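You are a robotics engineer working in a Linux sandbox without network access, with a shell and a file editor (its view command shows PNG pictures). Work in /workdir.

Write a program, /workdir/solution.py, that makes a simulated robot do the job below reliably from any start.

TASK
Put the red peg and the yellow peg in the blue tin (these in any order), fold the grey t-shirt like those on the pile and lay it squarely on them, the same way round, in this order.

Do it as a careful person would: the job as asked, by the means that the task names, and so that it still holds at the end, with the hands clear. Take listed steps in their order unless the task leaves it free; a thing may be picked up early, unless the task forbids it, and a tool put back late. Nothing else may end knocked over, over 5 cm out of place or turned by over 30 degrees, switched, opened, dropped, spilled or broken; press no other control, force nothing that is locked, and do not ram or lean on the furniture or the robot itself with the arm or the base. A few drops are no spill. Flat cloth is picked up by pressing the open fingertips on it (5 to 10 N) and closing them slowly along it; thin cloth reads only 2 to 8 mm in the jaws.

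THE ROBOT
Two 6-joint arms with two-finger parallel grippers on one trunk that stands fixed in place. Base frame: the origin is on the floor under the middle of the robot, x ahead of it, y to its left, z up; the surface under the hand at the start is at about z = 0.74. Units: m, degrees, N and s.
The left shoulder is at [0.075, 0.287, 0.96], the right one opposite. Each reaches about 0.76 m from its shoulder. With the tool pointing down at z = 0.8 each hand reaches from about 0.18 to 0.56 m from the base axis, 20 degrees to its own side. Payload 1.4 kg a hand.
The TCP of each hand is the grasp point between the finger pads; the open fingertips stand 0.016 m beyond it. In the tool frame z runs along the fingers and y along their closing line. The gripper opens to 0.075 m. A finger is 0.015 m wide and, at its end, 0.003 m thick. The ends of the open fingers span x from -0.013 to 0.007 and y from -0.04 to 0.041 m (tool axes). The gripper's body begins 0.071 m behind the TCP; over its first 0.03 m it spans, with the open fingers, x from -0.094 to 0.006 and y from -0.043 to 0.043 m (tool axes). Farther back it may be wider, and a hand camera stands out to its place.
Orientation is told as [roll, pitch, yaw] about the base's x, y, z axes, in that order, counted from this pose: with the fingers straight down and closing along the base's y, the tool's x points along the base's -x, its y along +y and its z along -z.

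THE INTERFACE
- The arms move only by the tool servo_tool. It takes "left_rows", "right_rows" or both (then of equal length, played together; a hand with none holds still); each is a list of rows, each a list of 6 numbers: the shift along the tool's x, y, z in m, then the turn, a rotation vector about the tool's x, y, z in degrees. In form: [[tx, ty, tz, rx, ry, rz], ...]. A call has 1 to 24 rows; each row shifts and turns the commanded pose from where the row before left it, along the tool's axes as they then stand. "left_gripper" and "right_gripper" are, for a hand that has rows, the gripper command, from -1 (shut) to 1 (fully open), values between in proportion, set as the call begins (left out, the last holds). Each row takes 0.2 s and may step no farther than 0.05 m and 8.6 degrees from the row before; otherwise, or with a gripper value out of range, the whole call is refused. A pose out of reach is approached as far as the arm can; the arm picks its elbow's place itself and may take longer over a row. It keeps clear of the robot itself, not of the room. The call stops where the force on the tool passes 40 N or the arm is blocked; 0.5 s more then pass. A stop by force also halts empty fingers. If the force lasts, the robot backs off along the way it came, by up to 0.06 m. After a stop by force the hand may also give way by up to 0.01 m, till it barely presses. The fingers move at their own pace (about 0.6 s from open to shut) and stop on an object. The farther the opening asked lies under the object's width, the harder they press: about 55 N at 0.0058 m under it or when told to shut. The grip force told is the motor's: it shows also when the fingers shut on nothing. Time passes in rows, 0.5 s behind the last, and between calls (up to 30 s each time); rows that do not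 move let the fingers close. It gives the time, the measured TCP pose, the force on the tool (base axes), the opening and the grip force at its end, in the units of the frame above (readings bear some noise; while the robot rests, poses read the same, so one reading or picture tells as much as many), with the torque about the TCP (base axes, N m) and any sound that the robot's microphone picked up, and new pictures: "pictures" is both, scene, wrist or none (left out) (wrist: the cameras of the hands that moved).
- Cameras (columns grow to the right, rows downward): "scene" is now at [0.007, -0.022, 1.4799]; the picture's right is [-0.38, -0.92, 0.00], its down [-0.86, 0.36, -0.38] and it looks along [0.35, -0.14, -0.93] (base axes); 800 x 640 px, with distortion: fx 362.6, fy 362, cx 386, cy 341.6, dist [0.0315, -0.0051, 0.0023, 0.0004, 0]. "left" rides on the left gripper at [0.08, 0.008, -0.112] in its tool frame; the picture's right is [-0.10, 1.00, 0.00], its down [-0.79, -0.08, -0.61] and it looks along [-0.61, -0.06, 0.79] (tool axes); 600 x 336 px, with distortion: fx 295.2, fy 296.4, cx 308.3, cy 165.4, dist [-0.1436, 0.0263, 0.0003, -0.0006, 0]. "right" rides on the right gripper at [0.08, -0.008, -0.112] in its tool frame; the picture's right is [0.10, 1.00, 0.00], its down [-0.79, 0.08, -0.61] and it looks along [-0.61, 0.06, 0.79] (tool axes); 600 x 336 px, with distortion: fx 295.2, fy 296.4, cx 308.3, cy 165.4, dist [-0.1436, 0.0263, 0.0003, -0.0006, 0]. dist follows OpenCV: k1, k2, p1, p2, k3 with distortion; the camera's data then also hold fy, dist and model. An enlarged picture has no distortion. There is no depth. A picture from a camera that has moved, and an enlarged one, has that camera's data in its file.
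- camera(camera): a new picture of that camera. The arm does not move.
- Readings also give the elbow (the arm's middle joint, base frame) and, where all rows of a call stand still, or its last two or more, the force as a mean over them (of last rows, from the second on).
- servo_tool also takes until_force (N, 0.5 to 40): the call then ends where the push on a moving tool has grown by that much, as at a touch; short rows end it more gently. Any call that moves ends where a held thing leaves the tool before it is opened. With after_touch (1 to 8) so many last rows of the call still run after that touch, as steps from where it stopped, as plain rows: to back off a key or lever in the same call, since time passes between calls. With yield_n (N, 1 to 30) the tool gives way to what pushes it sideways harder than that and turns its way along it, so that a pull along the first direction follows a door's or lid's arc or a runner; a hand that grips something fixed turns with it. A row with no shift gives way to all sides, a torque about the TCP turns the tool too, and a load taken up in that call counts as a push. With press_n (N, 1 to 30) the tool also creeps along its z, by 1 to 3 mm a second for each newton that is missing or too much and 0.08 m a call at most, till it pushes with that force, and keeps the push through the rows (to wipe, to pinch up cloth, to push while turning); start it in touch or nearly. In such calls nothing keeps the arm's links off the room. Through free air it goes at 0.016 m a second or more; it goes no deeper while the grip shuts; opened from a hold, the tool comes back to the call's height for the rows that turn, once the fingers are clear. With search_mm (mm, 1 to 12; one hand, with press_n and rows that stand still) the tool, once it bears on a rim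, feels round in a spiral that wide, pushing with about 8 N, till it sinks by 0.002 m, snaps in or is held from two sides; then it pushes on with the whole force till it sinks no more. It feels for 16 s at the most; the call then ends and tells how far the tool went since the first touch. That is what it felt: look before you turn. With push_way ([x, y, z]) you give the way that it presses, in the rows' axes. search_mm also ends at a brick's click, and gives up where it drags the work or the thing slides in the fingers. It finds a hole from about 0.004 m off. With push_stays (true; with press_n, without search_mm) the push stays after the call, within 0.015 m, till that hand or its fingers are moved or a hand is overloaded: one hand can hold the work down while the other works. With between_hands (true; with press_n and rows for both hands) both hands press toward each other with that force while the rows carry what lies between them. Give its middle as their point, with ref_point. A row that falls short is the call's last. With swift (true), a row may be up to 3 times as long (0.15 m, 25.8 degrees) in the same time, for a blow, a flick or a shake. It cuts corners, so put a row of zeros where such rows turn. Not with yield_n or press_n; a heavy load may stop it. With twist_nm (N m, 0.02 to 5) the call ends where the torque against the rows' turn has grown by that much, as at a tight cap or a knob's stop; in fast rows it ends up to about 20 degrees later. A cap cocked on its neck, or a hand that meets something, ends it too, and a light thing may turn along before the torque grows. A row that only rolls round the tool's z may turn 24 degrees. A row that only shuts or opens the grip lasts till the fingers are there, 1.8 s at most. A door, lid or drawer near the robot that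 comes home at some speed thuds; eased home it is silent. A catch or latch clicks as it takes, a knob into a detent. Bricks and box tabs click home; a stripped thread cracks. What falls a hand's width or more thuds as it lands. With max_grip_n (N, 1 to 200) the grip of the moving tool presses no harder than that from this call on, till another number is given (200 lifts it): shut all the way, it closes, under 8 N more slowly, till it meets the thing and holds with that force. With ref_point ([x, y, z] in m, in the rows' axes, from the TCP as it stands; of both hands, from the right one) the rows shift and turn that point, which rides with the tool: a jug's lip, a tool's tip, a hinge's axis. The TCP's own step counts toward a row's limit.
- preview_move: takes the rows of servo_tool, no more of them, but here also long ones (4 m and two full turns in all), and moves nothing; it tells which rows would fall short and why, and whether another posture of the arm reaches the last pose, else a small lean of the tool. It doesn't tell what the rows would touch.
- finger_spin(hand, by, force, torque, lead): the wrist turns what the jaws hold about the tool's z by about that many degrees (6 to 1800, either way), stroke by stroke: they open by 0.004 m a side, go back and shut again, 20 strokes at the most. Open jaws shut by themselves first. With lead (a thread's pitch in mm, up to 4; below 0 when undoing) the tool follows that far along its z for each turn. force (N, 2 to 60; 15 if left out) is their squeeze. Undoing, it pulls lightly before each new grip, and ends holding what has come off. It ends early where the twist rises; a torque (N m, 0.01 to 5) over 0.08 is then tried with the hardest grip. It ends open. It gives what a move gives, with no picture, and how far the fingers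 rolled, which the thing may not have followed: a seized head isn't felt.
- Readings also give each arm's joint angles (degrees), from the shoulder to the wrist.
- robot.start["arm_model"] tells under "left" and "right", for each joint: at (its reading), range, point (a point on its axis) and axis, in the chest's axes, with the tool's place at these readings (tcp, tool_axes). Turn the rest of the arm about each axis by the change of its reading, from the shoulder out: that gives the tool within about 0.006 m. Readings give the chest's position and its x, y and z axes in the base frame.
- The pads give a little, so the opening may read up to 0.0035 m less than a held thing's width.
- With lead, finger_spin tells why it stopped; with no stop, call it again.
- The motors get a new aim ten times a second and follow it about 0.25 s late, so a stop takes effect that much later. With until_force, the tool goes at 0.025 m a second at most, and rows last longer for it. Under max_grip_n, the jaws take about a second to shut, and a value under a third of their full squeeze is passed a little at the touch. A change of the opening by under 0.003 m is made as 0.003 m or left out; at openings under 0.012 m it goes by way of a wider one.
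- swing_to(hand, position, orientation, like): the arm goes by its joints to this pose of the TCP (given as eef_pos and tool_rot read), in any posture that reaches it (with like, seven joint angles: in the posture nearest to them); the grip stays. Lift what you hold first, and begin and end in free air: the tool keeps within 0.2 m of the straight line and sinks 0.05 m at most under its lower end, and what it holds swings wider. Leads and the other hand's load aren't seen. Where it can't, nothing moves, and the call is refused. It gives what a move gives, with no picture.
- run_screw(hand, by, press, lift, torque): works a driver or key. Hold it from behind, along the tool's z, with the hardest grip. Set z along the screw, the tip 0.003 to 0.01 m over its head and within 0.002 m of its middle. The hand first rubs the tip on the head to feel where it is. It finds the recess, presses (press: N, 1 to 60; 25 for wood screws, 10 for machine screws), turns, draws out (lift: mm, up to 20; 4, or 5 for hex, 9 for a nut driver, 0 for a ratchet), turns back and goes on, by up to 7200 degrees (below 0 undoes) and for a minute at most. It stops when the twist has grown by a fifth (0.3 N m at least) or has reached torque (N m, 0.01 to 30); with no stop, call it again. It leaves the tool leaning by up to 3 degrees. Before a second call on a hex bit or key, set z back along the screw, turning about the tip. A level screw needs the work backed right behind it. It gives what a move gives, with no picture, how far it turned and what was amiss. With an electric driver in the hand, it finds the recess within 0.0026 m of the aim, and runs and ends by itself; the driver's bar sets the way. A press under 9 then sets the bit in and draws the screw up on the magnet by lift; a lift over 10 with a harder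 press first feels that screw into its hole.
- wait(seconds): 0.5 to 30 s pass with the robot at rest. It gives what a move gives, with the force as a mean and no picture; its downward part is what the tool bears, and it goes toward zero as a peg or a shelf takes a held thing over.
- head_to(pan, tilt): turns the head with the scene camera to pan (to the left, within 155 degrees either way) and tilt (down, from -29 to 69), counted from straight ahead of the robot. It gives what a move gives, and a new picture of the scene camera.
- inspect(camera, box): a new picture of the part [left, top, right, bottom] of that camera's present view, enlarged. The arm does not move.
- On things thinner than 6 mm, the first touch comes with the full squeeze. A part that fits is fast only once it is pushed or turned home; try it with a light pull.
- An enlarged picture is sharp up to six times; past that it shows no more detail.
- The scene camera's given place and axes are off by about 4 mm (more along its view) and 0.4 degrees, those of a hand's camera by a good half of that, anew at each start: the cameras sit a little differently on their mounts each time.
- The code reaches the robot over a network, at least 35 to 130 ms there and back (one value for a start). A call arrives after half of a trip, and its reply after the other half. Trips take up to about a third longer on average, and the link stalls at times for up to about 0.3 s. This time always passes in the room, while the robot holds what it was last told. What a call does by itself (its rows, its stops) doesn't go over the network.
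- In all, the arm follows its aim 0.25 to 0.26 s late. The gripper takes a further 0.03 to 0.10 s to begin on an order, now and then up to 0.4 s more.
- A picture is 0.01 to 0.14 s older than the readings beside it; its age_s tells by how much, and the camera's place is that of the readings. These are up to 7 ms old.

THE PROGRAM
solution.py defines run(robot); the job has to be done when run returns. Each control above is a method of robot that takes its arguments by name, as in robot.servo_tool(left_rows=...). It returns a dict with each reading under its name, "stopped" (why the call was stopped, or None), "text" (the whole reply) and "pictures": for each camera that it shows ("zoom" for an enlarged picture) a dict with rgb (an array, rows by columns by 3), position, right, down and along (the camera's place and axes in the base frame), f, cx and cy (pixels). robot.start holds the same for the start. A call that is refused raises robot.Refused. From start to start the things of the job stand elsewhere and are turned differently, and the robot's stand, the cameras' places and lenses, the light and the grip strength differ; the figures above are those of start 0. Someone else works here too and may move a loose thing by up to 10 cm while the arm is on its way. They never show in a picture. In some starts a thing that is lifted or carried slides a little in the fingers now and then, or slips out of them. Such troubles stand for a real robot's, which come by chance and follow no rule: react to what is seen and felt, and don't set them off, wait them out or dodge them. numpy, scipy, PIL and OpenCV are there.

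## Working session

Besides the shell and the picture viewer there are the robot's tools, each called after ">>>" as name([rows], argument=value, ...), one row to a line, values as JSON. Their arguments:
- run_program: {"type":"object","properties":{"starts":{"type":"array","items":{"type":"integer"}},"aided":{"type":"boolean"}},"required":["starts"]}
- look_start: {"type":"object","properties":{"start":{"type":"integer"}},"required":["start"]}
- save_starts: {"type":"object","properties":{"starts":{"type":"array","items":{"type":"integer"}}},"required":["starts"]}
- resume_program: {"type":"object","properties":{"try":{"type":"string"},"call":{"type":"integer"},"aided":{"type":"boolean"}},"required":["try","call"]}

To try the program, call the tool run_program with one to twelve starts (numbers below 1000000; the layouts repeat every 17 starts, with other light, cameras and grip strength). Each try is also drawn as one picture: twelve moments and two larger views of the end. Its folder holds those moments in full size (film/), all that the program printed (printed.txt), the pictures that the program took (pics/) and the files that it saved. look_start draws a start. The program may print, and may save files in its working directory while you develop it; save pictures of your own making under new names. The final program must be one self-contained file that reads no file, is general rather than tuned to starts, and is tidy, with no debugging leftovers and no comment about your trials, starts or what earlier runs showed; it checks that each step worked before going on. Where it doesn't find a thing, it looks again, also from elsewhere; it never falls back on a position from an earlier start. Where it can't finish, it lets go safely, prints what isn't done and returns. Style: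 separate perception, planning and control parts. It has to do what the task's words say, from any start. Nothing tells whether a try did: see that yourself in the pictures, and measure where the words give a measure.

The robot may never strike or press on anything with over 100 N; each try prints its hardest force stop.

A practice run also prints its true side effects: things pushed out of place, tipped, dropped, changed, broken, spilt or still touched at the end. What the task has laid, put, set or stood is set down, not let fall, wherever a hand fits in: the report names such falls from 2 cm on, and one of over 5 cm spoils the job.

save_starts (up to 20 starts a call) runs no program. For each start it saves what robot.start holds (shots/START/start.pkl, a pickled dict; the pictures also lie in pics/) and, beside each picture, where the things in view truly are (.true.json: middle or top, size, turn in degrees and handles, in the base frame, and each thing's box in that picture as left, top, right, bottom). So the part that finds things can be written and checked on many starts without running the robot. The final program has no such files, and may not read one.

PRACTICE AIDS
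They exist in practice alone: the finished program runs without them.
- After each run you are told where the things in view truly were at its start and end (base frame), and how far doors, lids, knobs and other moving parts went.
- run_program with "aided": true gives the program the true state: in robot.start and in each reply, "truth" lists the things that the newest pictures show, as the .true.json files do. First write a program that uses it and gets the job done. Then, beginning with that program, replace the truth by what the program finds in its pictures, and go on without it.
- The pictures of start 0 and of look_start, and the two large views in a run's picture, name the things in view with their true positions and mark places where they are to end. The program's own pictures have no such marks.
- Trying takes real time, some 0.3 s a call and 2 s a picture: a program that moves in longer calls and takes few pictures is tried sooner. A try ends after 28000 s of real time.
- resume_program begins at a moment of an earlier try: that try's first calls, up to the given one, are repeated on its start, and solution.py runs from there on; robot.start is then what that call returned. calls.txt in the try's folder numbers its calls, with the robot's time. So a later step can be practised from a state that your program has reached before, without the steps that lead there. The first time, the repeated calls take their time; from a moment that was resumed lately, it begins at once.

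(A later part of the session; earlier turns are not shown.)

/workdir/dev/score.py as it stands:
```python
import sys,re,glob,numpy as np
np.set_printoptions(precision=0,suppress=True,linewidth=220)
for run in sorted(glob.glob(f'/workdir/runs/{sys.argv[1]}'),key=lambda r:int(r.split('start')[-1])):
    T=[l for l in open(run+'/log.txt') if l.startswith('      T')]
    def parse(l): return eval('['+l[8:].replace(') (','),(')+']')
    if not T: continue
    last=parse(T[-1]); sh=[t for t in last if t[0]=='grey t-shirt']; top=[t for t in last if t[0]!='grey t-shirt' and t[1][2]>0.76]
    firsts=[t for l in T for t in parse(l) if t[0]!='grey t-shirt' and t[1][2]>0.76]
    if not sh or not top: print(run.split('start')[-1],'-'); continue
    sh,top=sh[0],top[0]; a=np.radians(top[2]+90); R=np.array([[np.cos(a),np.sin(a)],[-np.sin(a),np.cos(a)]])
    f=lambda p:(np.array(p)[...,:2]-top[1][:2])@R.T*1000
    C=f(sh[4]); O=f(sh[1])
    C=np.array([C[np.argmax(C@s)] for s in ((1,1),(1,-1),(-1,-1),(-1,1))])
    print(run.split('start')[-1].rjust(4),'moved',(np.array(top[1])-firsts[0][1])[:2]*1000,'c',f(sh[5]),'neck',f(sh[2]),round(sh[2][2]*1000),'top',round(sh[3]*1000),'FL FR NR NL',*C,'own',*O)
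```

```bash
cd /workdir && cat src/4_act.py src/5_job.py
```

```text
# ======================================================================================
# Control
# ======================================================================================

STRAIGHT_UP = np.array([0, 0, 0.008])


class Arms:
    """Moves the hands. Poses are true ones: the readings' known error is allowed for."""

    MOST_ROWS = 24

    def __init__(self, robot):
        self.robot, self.reply = robot, robot.start
        self.error = {hand: np.zeros(3) for hand in SIDE}

    def reading(self, hand):
        roll, pitch, yaw = self.reply[hand + "_tool_rot"]
        axes = tool_axes(yaw, -pitch, roll)
        return Pose(np.array(self.reply[hand + "_eef_pos"]) + tip_offset(axes), axes)

    def pose(self, hand):
        read = self.reading(hand)
        return read.shifted(self.error[hand] + sag(hand, read.tip))

    def poses(self):
        return {hand: self.pose(hand) for hand in SIDE}

    def opening(self, hand):
        return self.reply[hand + "_grip_width"]

    def holds(self, hand):
        return self.opening(hand) > 0.0004 and self.reply[hand + "_grasp_force"] > 4.5

    def correct(self, hand, shift):
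        """Take note that the fingertips truly lie that far from where they are read."""
        read = self.reading(hand)
        self.error[hand] = shift - sag(hand, read.tip)

    def workable(self, hand, pose):
        """The pose, leant as far as it takes to stay within reach with the readings' error."""
        read = pose.shifted(-at_height(self.error[hand], 0))
        if shortfall(hand, read.tcp, read.axes, GOOD_MARGIN - 3) < 1:
            return pose
        return Pose(pose.tip, hand_pose(hand, read.tip, *pose.angles, level=True).axes)

    def look(self, hand):
        return Picture(self.robot.camera(camera=hand)["pictures"][hand])

    def _play(self, rows, grips, **options):
        """Play the rows; tell how many were done before one fell short."""
        grips = {hand + "_gripper": float(np.clip(2 * width / FULL_OPENING - 1, -1, 1))
                 for hand, width in (grips or {}).items()}
        count = len(next(iter(rows.values())))
        for first in range(0, count, self.MOST_ROWS):
            part = {hand + "_rows": rows[hand][first:first + self.MOST_ROWS] for hand in rows}
            self.reply = self.robot.servo_tool(**part, **grips, **options)
            stopped = self.reply["stopped"]
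            if stopped and "left the tool" in stopped:
                return count
            if stopped:
                raise Setback(f"a move was stopped ({stopped})")
            short = re.search(r"as far as the arm can: row (\d+)", self.reply["text"])
            if short:
                return first + int(short.group(1)) - 1
        return count

    def _rows(self, stages, step, turn):
        """The rows from where the hands have got to through the stages, and each row's stage."""
        now = {hand: self.reading(hand) for hand in stages[0]}
        rows, stage_of_row = {hand: [] for hand in now}, []
        for index, stage in enumerate(stages):
            goals = {hand: goal.shifted(-self.error[hand] - sag(hand, goal.tip))
                     for hand, goal in stage.items()}
            count = int(np.ceil(max(max(np.linalg.norm(goal.tcp - now[hand].tcp) / step,
                                        np.linalg.norm(now[hand].turn_to(goal)) / turn, 1)
                                    for hand, goal in goals.items())))
            for hand, goal in goals.items():
                poses = [now[hand].towards(goal, share) for share in np.linspace(0, 1, count + 1)]
                rows[hand] += [np.r_[(b.tcp - a.tcp) @ a.axes, a.turn_to(b)].tolist()
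                               for a, b in zip(poses, poses[1:])]
            stage_of_row += [index] * count
            now = goals
        return rows, stage_of_row

    def follow(self, paths, step=0.025, turn=7.0, grips=None, rest=0, must_arrive=True, **options):
        """Move the hands through their poses together; a pose that they can't reach is left out."""
        stages = [dict(zip(paths, goals)) for goals in zip(*paths.values())]
        while stages:
            rows, stage_of_row = self._rows(stages, step, turn)
            done = self._play({hand: rows[hand] + [[0] * 6] * rest for hand in rows}, grips, **options)
            stages = stages[stage_of_row[done] + 1:] if done < len(stage_of_row) else []
        for hand, path in paths.items():
            if must_arrive and np.linalg.norm(self.pose(hand).tip - path[-1].tip) > 0.04:
                raise Setback(f"the {hand} hand did not get where it was sent")

    def go(self, goals, **options):
        self.follow({hand: [goal] for hand, goal in goals.items()}, **options)

    def settle(self, goals):
        """Take out what the soft joints have left of the way to the goals."""
        if any(np.linalg.norm(self.pose(hand).tip - goal.tip) > 0.003 for hand, goal in goals.items()):
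            self.go(goals)

    def stay(self, hands, rows=1, grips=None, **options):
        self._play({hand: [[0] * 6] * rows for hand in hands}, grips, **options)

    def travel(self, goals, height=TRAVEL_HEIGHT, step=0.04, grips=None):
        paths = {hand: route(hand, self.pose(hand), goal, height) for hand, goal in goals.items()}
        self.follow(paths, step=step, turn=8.0, grips=grips)

    def park(self):
        self.error = {hand: np.zeros(3) for hand in SIDE}
        away = {hand: pose for hand, pose in PARKED.items()
                if np.linalg.norm(self.pose(hand).tip - pose.tip) > 0.03}
        if not away:
            return
        try:
            self.travel(away)
        except Setback:
            for hand, pose in away.items():
                self.go({hand: self.pose(hand).shifted([0.02, 0, 0.04])}, must_arrive=False)
                self.travel({hand: pose})

    def pressing(self, hand, force):
        """The options of a call that keeps the hand pressed down."""
        return {"press_n": force, "push_way": (-self.reading(hand).axes[2]).tolist()}

    def touch_down(self, hand, pose, force):
        """Bring the fingertips down on what lies at the pose, till they sink no more."""
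        self.go({hand: pose.raised(0.004)}, rest=3, **self.pressing(hand, force))
        for _ in range(4):
            before = self.pose(hand).tip[2]
            self.stay([hand], 2, **self.pressing(hand, force))
            if before - self.pose(hand).tip[2] < 0.003:
                return
        raise Setback(f"the {hand} hand found nothing to press on")

    def pinch(self, hand, pose, opening, ground=TABLE):
        """Press the open fingertips on cloth and close them along it; tell whether they hold."""
        pose = self.workable(hand, pose)
        self.go({hand: pose.raised(0.016)}, grips={hand: opening}, rest=1)
        for _ in range(2):
            if distance(self.pose(hand).tip, pose.tip) > 0.004:
                self.go({hand: pose.raised(0.014)}, rest=1)
        self.touch_down(hand, pose, 7)
        self.error[hand][2] += ground + 0.003 - self.pose(hand).tip[2]
        for width in (0.03, 0.012):
            if width < opening - 0.015:
                self.stay([hand], grips={hand: width}, **self.pressing(hand, 7))
        self.stay([hand], grips={hand: 0})
        return self.holds(hand)

    def carry(self, paths, step=0.02):
        """Take the held cloth along the paths."""
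        paths = {hand: [self.workable(hand, pose) for pose in path] for hand, path in paths.items()}
        self.follow(paths, step=step, grips={hand: 0 for hand in paths}, must_arrive=False)
        for hand in paths:
            if not self.holds(hand):
                raise Slip(f"the shirt slipped out of the {hand} hand")
        self.settle({hand: path[-1] for hand, path in paths.items()})

    def rise(self, shifts):
        """Shift the hands a little, each its own way, and lift them clear."""
        paths = {}
        for hand, shift in shifts.items():
            out = self.pose(hand).shifted(shift)
            paths[hand] = [within_reach(hand, out),
                           self.workable(hand, hand_pose(hand, out.raised(0.06).tip, *out.angles))]
        self.follow(paths, must_arrive=False)

    def let_go(self, aways, opening=0.024):
        """Open the hands and draw them out of the cloth."""
        self.stay(aways, grips={hand: opening for hand in aways})
        self.rise(aways)

    def push_along(self, paths, opening, force=6, step=0.015):
        """Press the open fingertips on folded cloth and take it along the paths over the table."""
        self.travel({hand: path[0].raised(0.025) for hand, path in paths.items()},
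                    grips={hand: opening for hand in paths})
        for hand, path in paths.items():
            self.touch_down(hand, path[0], force)
        offsets = {hand: self.pose(hand).tip - path[0].tip for hand, path in paths.items()}
        self.follow({hand: [pose.shifted(offsets[hand]) for pose in path[1:]] for hand, path in paths.items()},
                    step=step, turn=6.0, must_arrive=False, press_n=force)
        self.rise({hand: STRAIGHT_UP for hand in paths})

# ======================================================================================
# The job
# ======================================================================================

class Job:
    """The steps of the job. Each looks before it acts and checks what came of it."""

    PEG_HAND = "left"

    def __init__(self, robot):
        self.arms, self.eyes, self.refusal = Arms(robot), Eyes(robot), robot.Refused
        self.tin = None         # the inside of the tin
        self.shirt = None       # the frame at the shirt's hem, while its sides are folded
        self.folds = {}         # how wide each side that is folded in is, at hem and shoulder
        self.bundle = None      # the shirt's rectangle after that, with u towards the collar
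        self.last_seen = None   # that rectangle before it was last moved
        self.pile = None

    def survey(self, name, finder, place=None, radius=0.35):
        self.arms.park()
        return self.eyes.find(name, finder, place, radius)

    # ------------------------------------------------------------------------ pegs

    def locate_tin(self):
        rough = self.tin or self.survey("blue tin", find_tin)
        self.tin = self.survey("blue tin", find_tin, rough.origin, 0.22)

    def peg_is_stowed(self, colour):
        self.locate_tin()
        return peg_is_in_tin(self.eyes.close_up(self.tin.origin, 0.15), colour, self.tin)

    def stow_peg(self, colour, lane):
        if not self.peg_is_stowed(colour):
            self.set_peg_down(colour, self.pick_peg(colour), lane)
            if not self.peg_is_stowed(colour):
                raise Setback("it did not land inside the tin")

    def locate_peg(self, colour):
        """The peg and the height at which it lies: on the table, or with an end on the tin's rim."""
        name = colour + " peg"
        peg = self.survey(name, lambda picture: find_peg(picture, colour), (self.tin.origin + [0.2, 0.1]) / 2)
        if signed_distance(self.tin.polygon, peg.origin)[0] > 0.025:
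            return peg, TABLE
        ground = TIN_RIM - 0.012
        return self.survey(name, lambda picture: find_peg(picture, colour, ground), self.tin.origin, 0.15), ground

    def pick_peg(self, colour):
        hand, arms = self.PEG_HAND, self.arms
        peg, ground = self.locate_peg(colour)
        grasp = plan_peg_grasp(hand, peg, ground, self.tin)
        for _ in range(3):
            arms.travel({hand: grasp.raised(0.045)}, height=ground + 0.07, grips={hand: 0.04})
            peg = find_peg(arms.look(hand), colour, ground)
            if peg is None:
                raise Setback("it is not under the hand")
            aimed, grasp = grasp, plan_peg_grasp(hand, peg, ground, self.tin, grasp.angles[0])
            if distance(grasp.tip, aimed.tip) < 0.025 and np.linalg.norm(aimed.turn_to(grasp)) < 25:
                break
        arms.go({hand: grasp.raised(0.02)}, rest=1)
        if ground == TABLE:
            arms.touch_down(hand, grasp, 3)
            if arms.pose(hand).tip[2] > TABLE + 0.02:
                raise Setback("a finger came down on something")
            arms.error[hand][2] += TABLE - arms.pose(hand).tip[2]
            grasp = arms.pose(hand).raised(0.004)
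        arms.go({hand: grasp})
        arms.stay([hand], grips={hand: 0})
        if arms.opening(hand) < 0.005:
            raise Setback("the fingers missed it")
        return HeldPeg.taken(peg, ground, arms.pose(hand))

    def set_peg_down(self, colour, held, lane):
        hand, arms = self.PEG_HAND, self.arms
        tin = self.tin
        for _ in range(3):
            lookout = plan_tin_lookout(hand, tin, plan_peg_release(hand, tin, held, lane))
            arms.travel({hand: lookout}, height=lookout.tip[2], step=0.03)
            picture, read = arms.look(hand), arms.reading(hand)
            if arms.opening(hand) < 0.005:
                raise Setback("it slipped out of the fingers")
            slid = peg_in_hand(picture, colour, read.tcp + read.axes @ held.middle, read.axes @ held.axes[0])
            held = held.slid(slid or 0)
            seen = tin_from_hand(picture, read.tip, tin)
            if seen is None:
                raise Setback("the tin is not ahead of the hand")
            tin, moved = seen, distance(seen.origin, tin.origin) > 0.035
            if not moved:
                break
        arms.error[hand][:2] = 0
        release = plan_peg_release(hand, tin, held, lane)
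        lowest = (release.tcp + held.corners @ release.axes.T)[:, 2].min()
        above = release.raised(max(0, TIN_RIM + 0.012 - min(lowest, release.tip[2])))
        arms.go({hand: above})
        arms.go({hand: release}, step=0.012)
        arms.settle({hand: release})
        arms.stay([hand], grips={hand: arms.opening(hand) + 0.012})
        arms.go({hand: within_reach(hand, above.shifted(-0.01 * release.axes[:, 2]))})
        arms.travel({hand: lookout.raised(0.06)})

    # ------------------------------------------------------------------------ cloth

    def take_hold(self, pinches, opening, outline, radius):
        """Pinch the cloth at these poses, after setting each hand right by what its camera shows."""
        arms = self.arms
        for hand, pose in pinches.items():
            arms.travel({hand: plan_lookout(hand, pose)}, grips={hand: opening})
            error = hand_error(arms.look(hand), arms.reading(hand).tip, outline, radius)
            if error is not None:
                arms.correct(hand, error)
            inward = at_height(direction(heading(outline.middle - pose.tip[:2])), 0)
            if not any(arms.pinch(hand, again, opening) for again in pinch_attempts(pose, inward)):
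                raise Setback(f"the {hand} hand got no hold of the shirt")

    def carry_or_lay_back(self, paths, outward, came_by=None, step=0.02):
        """Carry cloth with both hands; if one loses it, the other lays it out flat again."""
        arms = self.arms
        try:
            arms.carry(paths, step)
        except Slip:
            for hand in filter(arms.holds, SIDE):
                way = came_by[hand] + paths[hand] if came_by else [arms.pose(hand)]
                arms.let_go({OTHER[hand]: STRAIGHT_UP})
                arms.carry({hand: plan_laying_back(hand, way, arms.pose(hand), outward)})
            raise

    def draw_in(self, hands, inward, excess_in, place, radius):
        """Draw a laid flap over till its fold is in line; excess_in tells from a picture how far it isn't."""
        for _ in range(2):
            excess = self.eyes.glance(excess_in, place, radius)
            if excess is None or max(excess) < 0.005:
                return
            self.arms.carry(plan_drawing_in(self.arms.poses(), inward, dict(zip(hands, excess))))

    def fold_side(self, side, outline, place, widths):
        """Drag the shirt to place by a side, and fold that in till it is that wide at hem and shoulder."""
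        arms, outward = self.arms, SIDE[side] * place.axes[1]
        middle = place.to_base([SHIRT_LENGTH / 2, 0])
        pinches = plan_side_pinches(self.shirt, side)
        self.take_hold(pinches, SIDE_OPENING, outline, 0.4)
        spots, drag = pinched_spots(self.shirt, side, pinches), plan_side_drag(self.shirt, place, side, pinches)
        self.shirt = place
        self.carry_or_lay_back(drag, outward)
        seen = self.eyes.glance(lambda picture: find_lifted_shirt(picture, place, side, self.folds), middle, 0.38)
        if seen is not None:
            self.shirt, spots = seen, dragged_spots(seen, side, spots, arms.poses())
        over = plan_side_fold(self.shirt, side, spots, widths + V["margin"][side])
        self.carry_or_lay_back(over, outward, {hand: path[-1:] for hand, path in drag.items()})

        def excess_in(picture):
            held = find_held_fold(picture, self.shirt, side, {**self.folds, side: widths})
            return None if held is None else held - widths

        self.draw_in(SIDE_HOLDS[side], -outward, excess_in, middle, 0.38)
        arms.let_go({side: at_height(-0.03 * outward, 0.003), OTHER[side]: at_height(-0.015 * outward, 0.006)})

    def fold_left_side(self):
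        rough, _ = self.survey("flat shirt", find_flat_shirt)
        self.shirt, outline = self.survey("flat shirt", find_flat_shirt,
                                          rough.to_base([SHIRT_LENGTH / 2, 0]), 0.4)
        self.fold_side("left", outline, plan_work_place(self.shirt, self.tin), np.full(2, HALF_WIDTH))

    def fold_right_side(self):
        self.shirt, outline, left = self.survey(
            "half-folded shirt", lambda picture: find_half_folded_shirt(picture, self.shirt),
            self.shirt.to_base([SHIRT_LENGTH / 2, -0.05]), 0.38)
        self.folds["left"] = left
        place = plan_straightening(self.shirt)
        self.bundle = Box(place.to_base([NECK / 2, 0]), place.yaw, np.array([NECK, 2 * HALF_WIDTH]))
        self.fold_side("right", outline, place, plan_right_widths(left))

    def locate_bundle(self, z=TABLE + 3 * LAYER):
        before = self.last_seen or self.bundle
        self.bundle, outline = self.survey(
            "folded shirt", lambda picture: find_bundle(picture, before, self.bundle, z),
            self.bundle.origin, self.bundle.size[0] / 2 + 0.16)
        self.last_seen = self.bundle
        return outline

    def pull_nearer(self):
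        """Slide the strip towards the robot till the hands reach its shoulders; give its outline."""
        for _ in range(3):
            outline = self.locate_bundle(TABLE + 2 * LAYER)
            stroke = plan_pull_nearer(self.bundle, outline)
            if stroke is None:
                return outline
            self.arms.push_along(stroke, FULL_OPENING, force=6, step=0.009)
        raise Setback("the shoulders did not come within reach")

    def fold_shoulders_over(self):
        outline = self.pull_nearer()
        fold = ShoulderFold(self.bundle, outline)
        self.take_hold(fold.pinches, SHOULDER_OPENING, outline, 0.25)
        lift, expected = fold.lift(), fold.hem_when_lifted()
        self.carry_or_lay_back(lift, fold.lane.axes[0], {hand: [pose] for hand, pose in fold.pinches.items()}, 0.025)
        hem = self.eyes.glance(lambda picture: find_hem(picture, expected), expected.to_base([0.05, 0]), 0.2) or expected
        self.carry_or_lay_back(fold.over(hem), fold.lane.axes[0], lift, 0.025)
        folded = Box(hem.to_base([fold.LENGTH / 2, 0]), hem.yaw + 180, FOLDED_SIZE)

        def excess_in(picture):
            ends = find_far_fold(picture, hem)
            return None if ends is None else ends - fold.LENGTH

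        self.draw_in(SIDE, -hem.axes[0], excess_in, folded.origin, 0.25)
        PEEK(self, "laid", folded.origin, 0.28, dict(hem=hem, strip=self.bundle, collar=fold.collar))
        self.bundle = folded
        self.arms.let_go({hand: at_height(-0.04 * hem.axes[0], 0.003) for hand in SIDE})

    def turn_round(self):
        """Turn the bundle on the table, with both hands pressed on it, till it lies like the pile."""
        self.locate_pile()
        for _ in range(4):
            self.locate_bundle()
            bundle = self.bundle
            turn = wrap(self.pile.yaw - bundle.yaw)
            if abs(turn) < 15:
                return
            goal = Box(np.array([0.43, -0.06]), bundle.yaw + turn / np.ceil(abs(turn) / 110), bundle.size)
            self.arms.push_along(plan_turning_stroke(bundle, goal), 0.04)
            self.bundle = goal
        raise Setback("the folded shirt did not turn round")

    def locate_pile(self):
        def finder(picture):
            return find_pile(picture, self.bundle.origin)
        rough = self.pile or self.survey("pile", finder, self.bundle.origin - [0, 0.25], 0.5)[0]
        self.pile, outline = self.survey("pile", finder, rough.origin, 0.28)
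        return outline

    def bring_beside_pile(self):
        """Slide the bundle to where its diagonal is in line with the pile's."""
        hand = "right"
        self.locate_pile()
        goal = self.pile.to_base(FOLDED_SIZE + 0.01)
        for _ in range(3):
            self.locate_bundle()
            bundle = self.bundle
            turn = wrap(self.pile.yaw - bundle.yaw)
            if distance(bundle.origin, goal) < 0.035 and abs(turn) < 12:
                return
            yaw, tilt, _ = hand_pose(hand, at_height(goal, TABLE + 0.04), azimuth(hand, goal), 10, level=True).angles
            own = self.pile.to_own(bundle.origin)
            corner = self.pile.to_base([max(own[0], FOLDED_SIZE[0]), max(own[1], FOLDED_SIZE[1] + 0.02)])
            stops = [bundle.origin, (corner + (bundle.origin + goal) / 2) / 2,
                     goal + 0.012 * direction(heading(goal - bundle.origin))]
            path = [hand_pose(hand, at_height(stop, TABLE + 0.015), yaw - turn * (1 - share), tilt, level=True)
                    for stop, share in zip(stops, (0, 0.5, 1))]
            self.arms.push_along({hand: path}, FULL_OPENING, force=7, step=0.009)
            self.bundle = Box(goal, self.pile.yaw, bundle.size)

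    def draw_onto_pile(self):
        """Draw the bundle onto the pile along their common diagonal, by its near corner."""
        hand, pile = "right", self.pile
        outline = self.locate_bundle()
        bundle = self.bundle
        outward = direction(heading(bundle.corner((-1, -1)) - bundle.origin))
        pinch = edge_pinch(hand, outline.extreme(outward), outward, 10)
        self.take_hold({hand: pinch}, CORNER_OPENING, outline, 0.2)
        path, pull = plan_drawing_on(hand, bundle, outline, pile, pinch)
        self.bundle = Box(pile.origin, pile.yaw, bundle.size)
        self.arms.carry({hand: path}, step=0.015)
        PEEK(self, "onpile", pile.origin, 0.28, dict(pile=pile, bundle=bundle))
        self.arms.let_go({hand: at_height(0.017 * pull, 0.008)}, opening=0.028)

    # ------------------------------------------------------------------------ all of it

    def make_safe(self):
        """Set down what the hands hold, let go of it and park."""
        arms = self.arms
        for hand in SIDE:
            with suppress(Setback, self.refusal):
                pose = arms.pose(hand)
                if arms.holds(hand) and arms.opening(hand) < 0.024:
                    arms.go({hand: pose.raised(min(0, TABLE + 0.02 - pose.tip[2]))}, until_force=15)
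            with suppress(Setback, self.refusal):
                if arms.opening(hand) < 0.03 or pose.tip[2] < TRAVEL_HEIGHT:
                    arms.let_go({hand: STRAIGHT_UP}, opening=0.04)
        with suppress(Setback, self.refusal):
            arms.park()

    def attempt(self, name, step):
        """Do a step, beginning it afresh after a setback; tell whether it got done."""
        for _ in range(4):
            try:
                step()
                return True
            except (Setback, self.refusal) as setback:
                print(f"While trying to {name}: {setback}.")
                self.make_safe()
        return False

    def steps(self):
        return (("put the red peg in the tin", lambda: self.stow_peg("red", 1)),
                ("put the yellow peg in the tin", lambda: self.stow_peg("yellow", -1)),
                ("fold the shirt's left side in", self.fold_left_side),
                ("fold its right side in", self.fold_right_side),
                ("fold its shoulders over", self.fold_shoulders_over),
                ("turn it round", self.turn_round),
                ("bring it beside the pile", self.bring_beside_pile),
                ("lay it on the pile", self.draw_onto_pile))


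def run(robot):
    job = Job(robot)
    steps = job.steps()
    for index, (name, step) in enumerate(steps):
        if not job.attempt(name, step):
            print(f"Not done: {'; '.join(name for name, _ in steps[index:])}.")
            return
    job.arms.park()
```

```bash
cd /workdir && python dev/score.py '044_start*'; cat dev/stages.py; grep -h "While" runs/044_start*/printed.txt
```

```text
   0 moved [0. 0.] c [-8. 14.] neck [102.  22.] 788 top 815 FL FR NR NL [120. 116.] [121. -90.] [-105.  -86.] [-108.  116.] own [117.  52.] [117. -27.] [-14. -88.] [-26.  98.]
   2 moved [0. 0.] c [-4.  8.] neck [98. -8.] 791 top 818 FL FR NR NL [133.  83.] [ 114. -109.] [-107.  -78.] [-101.  116.] own [110.  -3.] [115. -45.] [-11.  30.] [-0.  6.]
   4 moved [0. 0.] c [-10.   5.] neck [98. -2.] 788 top 821 FL FR NR NL [119. 112.] [ 121. -100.] [-111.  -91.] [-116.   98.] own [117.  43.] [113. -38.] [-19.  -1.] [-35. 124.]
   5 moved [0. 0.] c [1. 1.] neck [104. -30.] 789 top 817 FL FR NR NL [135.  68.] [ 105. -118.] [-109.  -74.] [-85. 113.] own [111. -15.] [113. -58.] [22. 44.] [40. 99.]
   7 moved [0. 0.] c [-7. 18.] neck [96.  3.] 787 top 819 FL FR NR NL [123.  96.] [111. -98.] [-106.  -77.] [-104.  114.] own [105.  26.] [112. -30.] [ 2. 29.] [ 36. 103.]
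   8 moved [0. 0.] c [-2. 12.] neck [104.  10.] 793 top 823 FL FR NR NL [135.  99.] [ 115. -111.] [-102.  -77.] [-103.  115.] own [117.  23.] [117. -59.] [12. 12.] [-24. 116.]
  12 moved [0. 0.] c [-11.  -6.] neck [ 98. -27.] 787 top 826 FL FR NR NL [124.  97.] [ 113. -110.] [-114.  -91.] [-107.   96.] own [119.  36.] [107. -45.] [ -0. -55.] [-39.  96.]
  17 moved [0. 0.] c [0. 0.] neck [114.  -6.] 788 top 820 FL FR NR NL [141.  83.] [ 112. -116.] [-100.  -86.] [-98. 106.] own [134.  21.] [120. -55.] [-57. -19.] [-21.  45.]
  22 moved [0. 0.] c [-2. 13.] neck [114.  -3.] 791 top 816 FL FR NR NL [135.  93.] [ 115. -106.] [-96. -77.] [-101.  110.] own [122.  18.] [123. -36.] [-50.  30.] [-29.  28.]
  24 moved [0. 0.] c [-9. 10.] neck [98. -1.] 788 top 817 FL FR NR NL [133.  87.] [ 107. -116.] [-113.  -82.] [-106.  110.] own [116.  12.] [112. -55.] [-7. 58.] [-15.  43.]
  36 moved [0. 0.] c [7. 4.] neck [106. -10.] 793 top 825 FL FR NR NL [146.  72.] [ 119. -111.] [-101.  -72.] [-76. 114.] own [125.  -9.] [125. -53.] [-1. 25.] [27.  8.]
  39 moved [0. 0.] c [ 8. -4.] neck [107. -30.] 792 top 826 FL FR NR NL [152.  45.] [ 103. -124.] [-111.  -67.] [-49. 116.] own [120. -30.] [116. -72.] [16. 26.] [32. 93.]
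import sys,re; sys.path.insert(0,'/workdir/dev')
from util import *
# usage: stages.py runpattern half res  step:index ...   (pictures of the shirt, centred on what was found)
pat,half,res=sys.argv[1],float(sys.argv[2]),float(sys.argv[3]); want=[w.split(':') for w in sys.argv[4:] if ':' in w]
cols=[int(w) for w in sys.argv[4:] if ':' not in w]
ims=[]
for run in sorted(glob.glob(f'/workdir/runs/{pat}'),key=lambda r:int(r.split('start')[-1].split('_')[0])):
    files=sorted(glob.glob(run+'/pics/*zoom.png')); L=open(run+'/log.txt').read().split('\n')
    shots={}; k=0; step=None; pile=None
    for n,l in enumerate(L):
        if l.startswith('=='):
            step=l.split()[1].strip(';'); m=re.search(r'pile=Box\(\[\s*(\S+)\s+(\S+?)\s*\],(\S+?),',l); pile=m and [float(x) for x in m.groups()]
        if 'pic:zoom' in l:
            nxt=' '.join(x for x in L[n+1:n+3] if x.startswith('   >'))
            m=re.search(r'> (find_\w+): \(?(?:Box|Frame)\(\[\s*(\S+)\s+(\S+?)\s*\],([-\d.]+)',nxt)
            if step=='end' and pile: c=pile[:2]
            elif m and m[1]!='find_pile': c=[float(m[2])+(0.24 if 'shirt' in m[1] else 0.1 if 'hem' in m[1] else 0),float(m[3])]
            elif step=='end': c=[0.45,-0.06]
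            else: c=None
            if c and k<len(files): shots.setdefault(step,[]).append((files[k],c,pile))
            k+=1
    for s,i in want:
        try: f,c,pile=shots[s][int(i)]
        except (KeyError,IndexError): ims.append(np.zeros((10,10,3),np.uint8)); continue
        hx,hy=half,min(half,0.2)
        z=0.79 if s=='end' and pile else 0.748
        im=top(load(f),z,(c[0]-hx,c[0]+hx),(c[1]-hy,c[1]+hy),res=res)
        im=np.uint8(np.clip(im*(235./max(np.percentile(im,99.3),1)),0,255))
        if s=='end' and pile:
            a=np.radians(pile[2]); R=np.array([[np.cos(a),np.sin(a)],[-np.sin(a),np.cos(a)]])
            P=np.array([(1,1),(1,-1),(-1,-1),(-1,1)])*[0.122,0.1075]@R
            cv2.polylines(im,[np.int32(np.c_[(hy-P[:,1])/res,(hx-P[:,0])/res])],True,(0,0,255),1)
        cv2.putText(im,f"{run.split('start')[-1]} {s}:{i}",(25,32),0,0.6,(0,255,255),1); ims.append(im)
cv2.imwrite('/workdir/tmp/a.png',sheet(ims,cols[0] if cols else len(want)))
While trying to put the yellow peg in the tin: the fingers missed it.
```

```bash
cd /workdir && python dev/stages.py '044_start*' 0.19 0.00125 5:0 7:0 end:0 6
```

```text
(no output)
```

View /workdir/tmp/a.png

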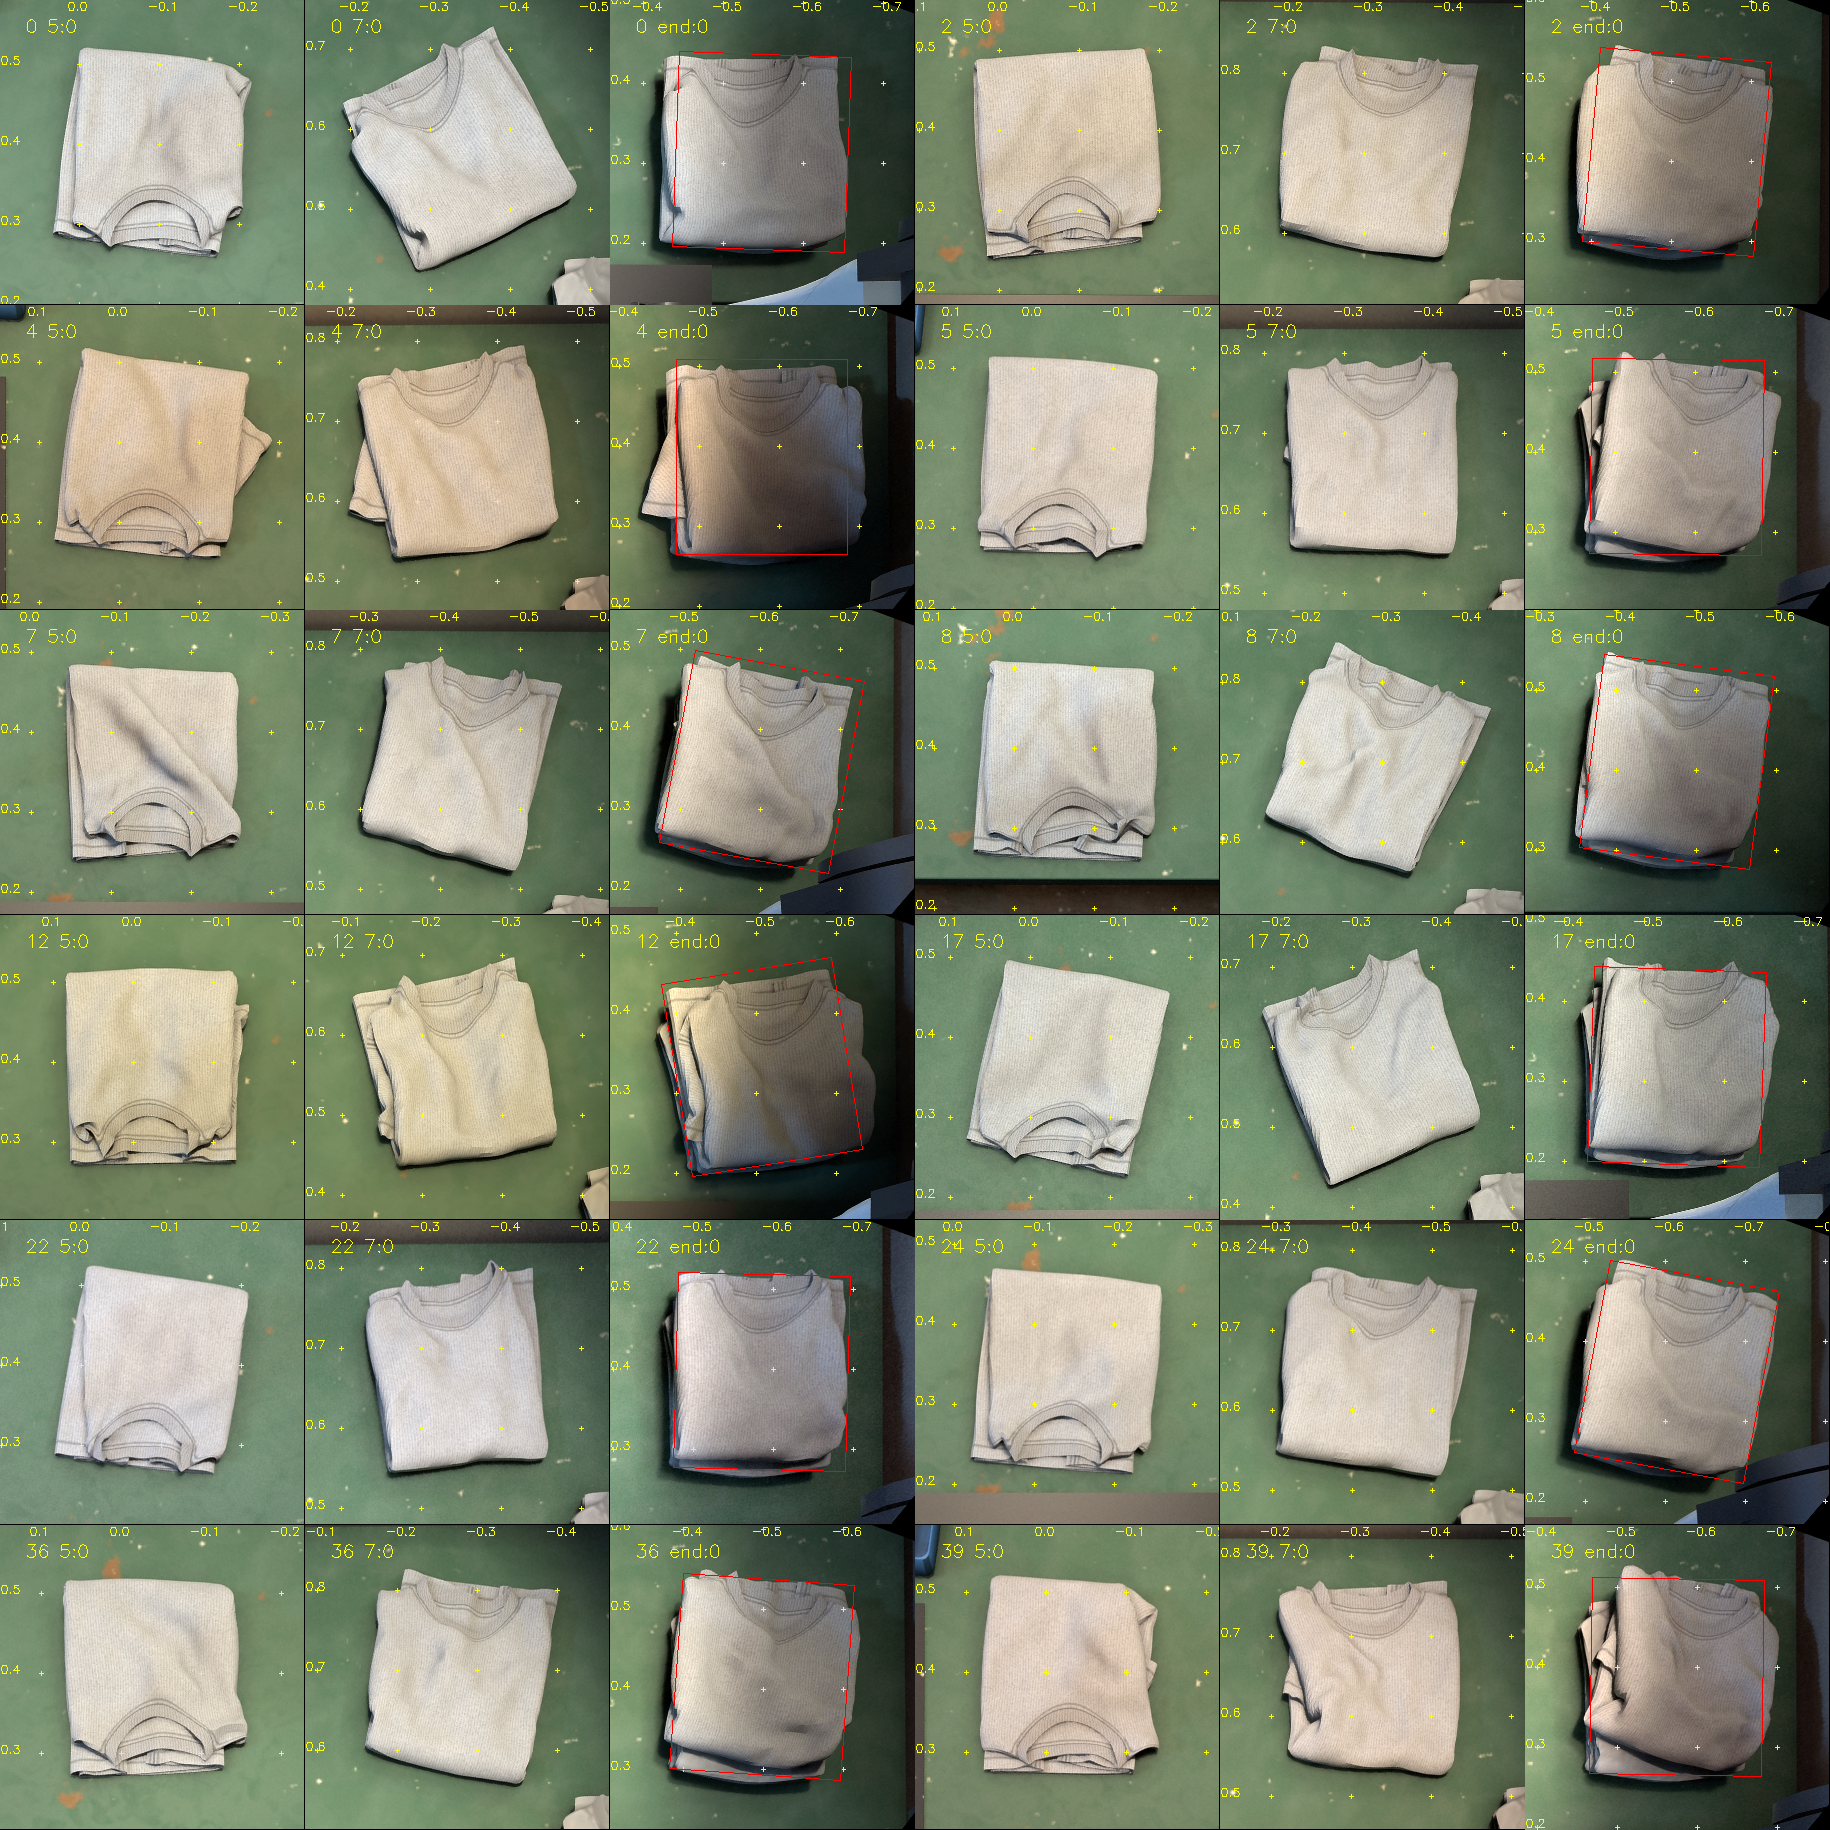

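```bash
cd /workdir && python dev/stages.py '044_start*' 0.28 0.0018 3:0 4:0 8; python dev/widths.py '044_start*'; python dev/necks.py '044_start*'; python dev/foldu.py '044_start*'
```

```text
  0 off [-2. -5.] -9.0 left [101. 105. 106. 106. 104.] strip [207. 211. 213. 212. 213.] mid [-2.  0.  1.  0. -2.] 5:242x220 6:234x218 7:234x224
  2 off [ 6. -8.] -8.7 left [ 96. 103. 106. 108. 109.] strip [192. 196. 205. 211. 214.] mid [-4.  1.  1. -2. -6.] 5:246x224 6:240x218 7:240x225
  4 off [-10.   9.] -10.3 left [105. 109. 110. 109. 106.] strip [210. 216. 213. 213. 208.] mid [-1.  0.  0.  0. -2.] 5:241x217 6:236x218 7:233x224
  5 off [ -7. -11.] -5.9 left [103. 105. 103. 105. 105.] strip [190. 196. 201. 205. 206.] mid [-1.  1. -0. -0. -2.] 5:241x210 6:233x211 7:231x210
  7 off [ 1. -1.] -20.5 left [ 90.  97. 100.  98.  95.] strip [202. 200. 201. 201. 199.] mid [-4.  1.  3. -1. -5.] 5:232x211 6:228x208 7:228x206
  8 off [-1. -2.] -9.6 left [102. 106. 105. 104. 102.] strip [202. 204. 204. 201. 198.] mid [-3.  2.  1. -1. -3.] 5:242x218 6:236x217 7:231x211
 12 off [-4. -2.] -2.4 left [ 99. 101. 103. 107. 107.] strip [207. 208. 208. 209. 205.] mid [-1. -0.  1.  0. -3.] 5:241x212 6:230x211 7:226x216
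 17 off [ 2. -4.] -6.4 left [102. 103. 102. 103. 104.] strip [205. 207. 203. 201. 195.] mid [-1.  0.  1. -0. -1.] 5:237x209 6:234x208 7:232x212
 22 off [  9. -12.] -5.8 left [102. 102. 100.  92.  83.] strip [201. 203. 201. 193. 183.] mid [-1.  0.  1. -3. -8.] 5:240x210 6:232x210 7:229x207
 24 off [-1.  3.] -21.1 left [ 95. 103. 104. 104. 101.] strip [206. 209. 205. 205. 206.] mid [-2.  0.  2. -1. -6.] 5:242x220 6:237x216 7:236x222
 36 off [ 5. -2.] -9.2 left [ 97. 102. 105. 107. 108.] strip [188. 193. 203. 210. 217.] mid [-2.  1. -0. -3. -7.] 5:242x215 6:236x212 7:238x215
 39 off [ -1. -10.] -4.5 left [102. 105. 105. 107. 108.] strip [189. 194. 204. 212. 216.] mid [-2.  2. -0. -2. -7.] 5:241x211 6:230x208 7:226x213
/044 0  5:  15/ -8 5:  13/-10 5:  12/ -7 6:  12/ -6 6:  11/ -8 6:  11/ -8 7:  11/ -7 end:   6/ -4
/044 2  5:  -8/-23 5:  -7/-23 5:  -5/-23 6:  -5/-23 6:  -6/-24 6:  -6/-25 7:  -6/-25 end:  -8/-23
/044 4  5:   1/-11 5:  -2/-14 5:  -1/ -9 6:  -1/ -9 6:  -4/-10 6:  -1/ -9 7:  -1/ -9 end:  -2/  3
/044 5  5:  -8/-17 5: -11/-20 5:  -7/-17 6:  -7/-17 6:  -8/-16 7:  -8/-16 end: -19/-25
/044 7  5: -10/-12 5:  -8/-13 5:  -7/-15 6:  -7/-16 6:  -9/-17 7:  -9/-17 end: -14/-19
/044 8  5:  12/-22 5:  12/-21 5:  12/-22 6:  12/-22 6:  11/-24 6:  14/-21 7:  14/-21 end:   4/-23
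044 12  5:  -6/  4 5:  -8/  5 5:  -7/  9 6:  -7/  9 6:  -7/  9 7:  -7/  9 end: -14/  9
044 17  5:   8/ -3 5:   5/ -7 5:   6/ -6 6:   6/ -6 6:   5/ -6 6:   5/ -7 7:   5/ -7 end:   4/ -5
044 22  5:  -5/-15 5:  -5/-17 5:  -6/-18 6:  -6/-17 6:  -7/-15 7:  -7/-15 end: -12/-18
044 24  5:  -4/-18 5:  -2/-17 5:   3/-20 6:   3/-20 6:  -2/-26 7:  -2/-26 end:  -6/-26
044 36  5:   5/-25 5:   7/-21 5:   5/-22 5:   6/-22 6:   6/-22 6:   3/-24 7:   3/-24 end:  -8/-28
044 39  5:   6/-21 5:   7/-20 5:   8/-20 6:   7/-20 6:   5/-16 7:   5/-16 end: -17/-38
neck-hem mean [15. 15. 14.  9.] sd [12. 12. 12. 13.] steps [ 0. -1. -5.] [4. 2. 3.]
/044 0 fold  232 after  234 skew   10 after    8 near   -9 du    6 dv  -23
/044 2 fold  233 after  214 skew   -0 after  -15 near  -35 du   16 dv  -14
/044 4 fold  226 after  227 skew    1 after    2 near  -14 du    9 dv  -12
/044 5 fold  234 after  235 skew   -5 after   -4 near   -7 du    5 dv   -9
/044 7 fold  228 after  229 skew    5 after    5 near   -3 du   10 dv   -2
/044 8 fold  228 after  231 skew    1 after    2 near  -11 du   17 dv  -34
044 12 fold  233 after  236 skew    3 after    3 near   -6 du   10 dv   10
044 17 fold  227 after  220 skew    1 after    9 near  -18 du   10 dv  -12
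044 22 fold  232 after  232 skew    9 after   11 near   -8 du    5 dv  -10
044 24 fold  233 after  234 skew   -6 after   -8 near  -10 du   10 dv  -14
044 36 fold  231 after  234 skew   -9 after   -7 near   -9 du   23 dv  -27
044 39 fold  233 after  235 skew    1 after   -0 near   -6 du   15 dv  -26
[231. 230.   1.   0. -11.  11. -14.] [ 3.  7.  6.  7.  8.  5. 11.]
[-0.076 28.834] 5.050206077626368 0.18960610860068614
```

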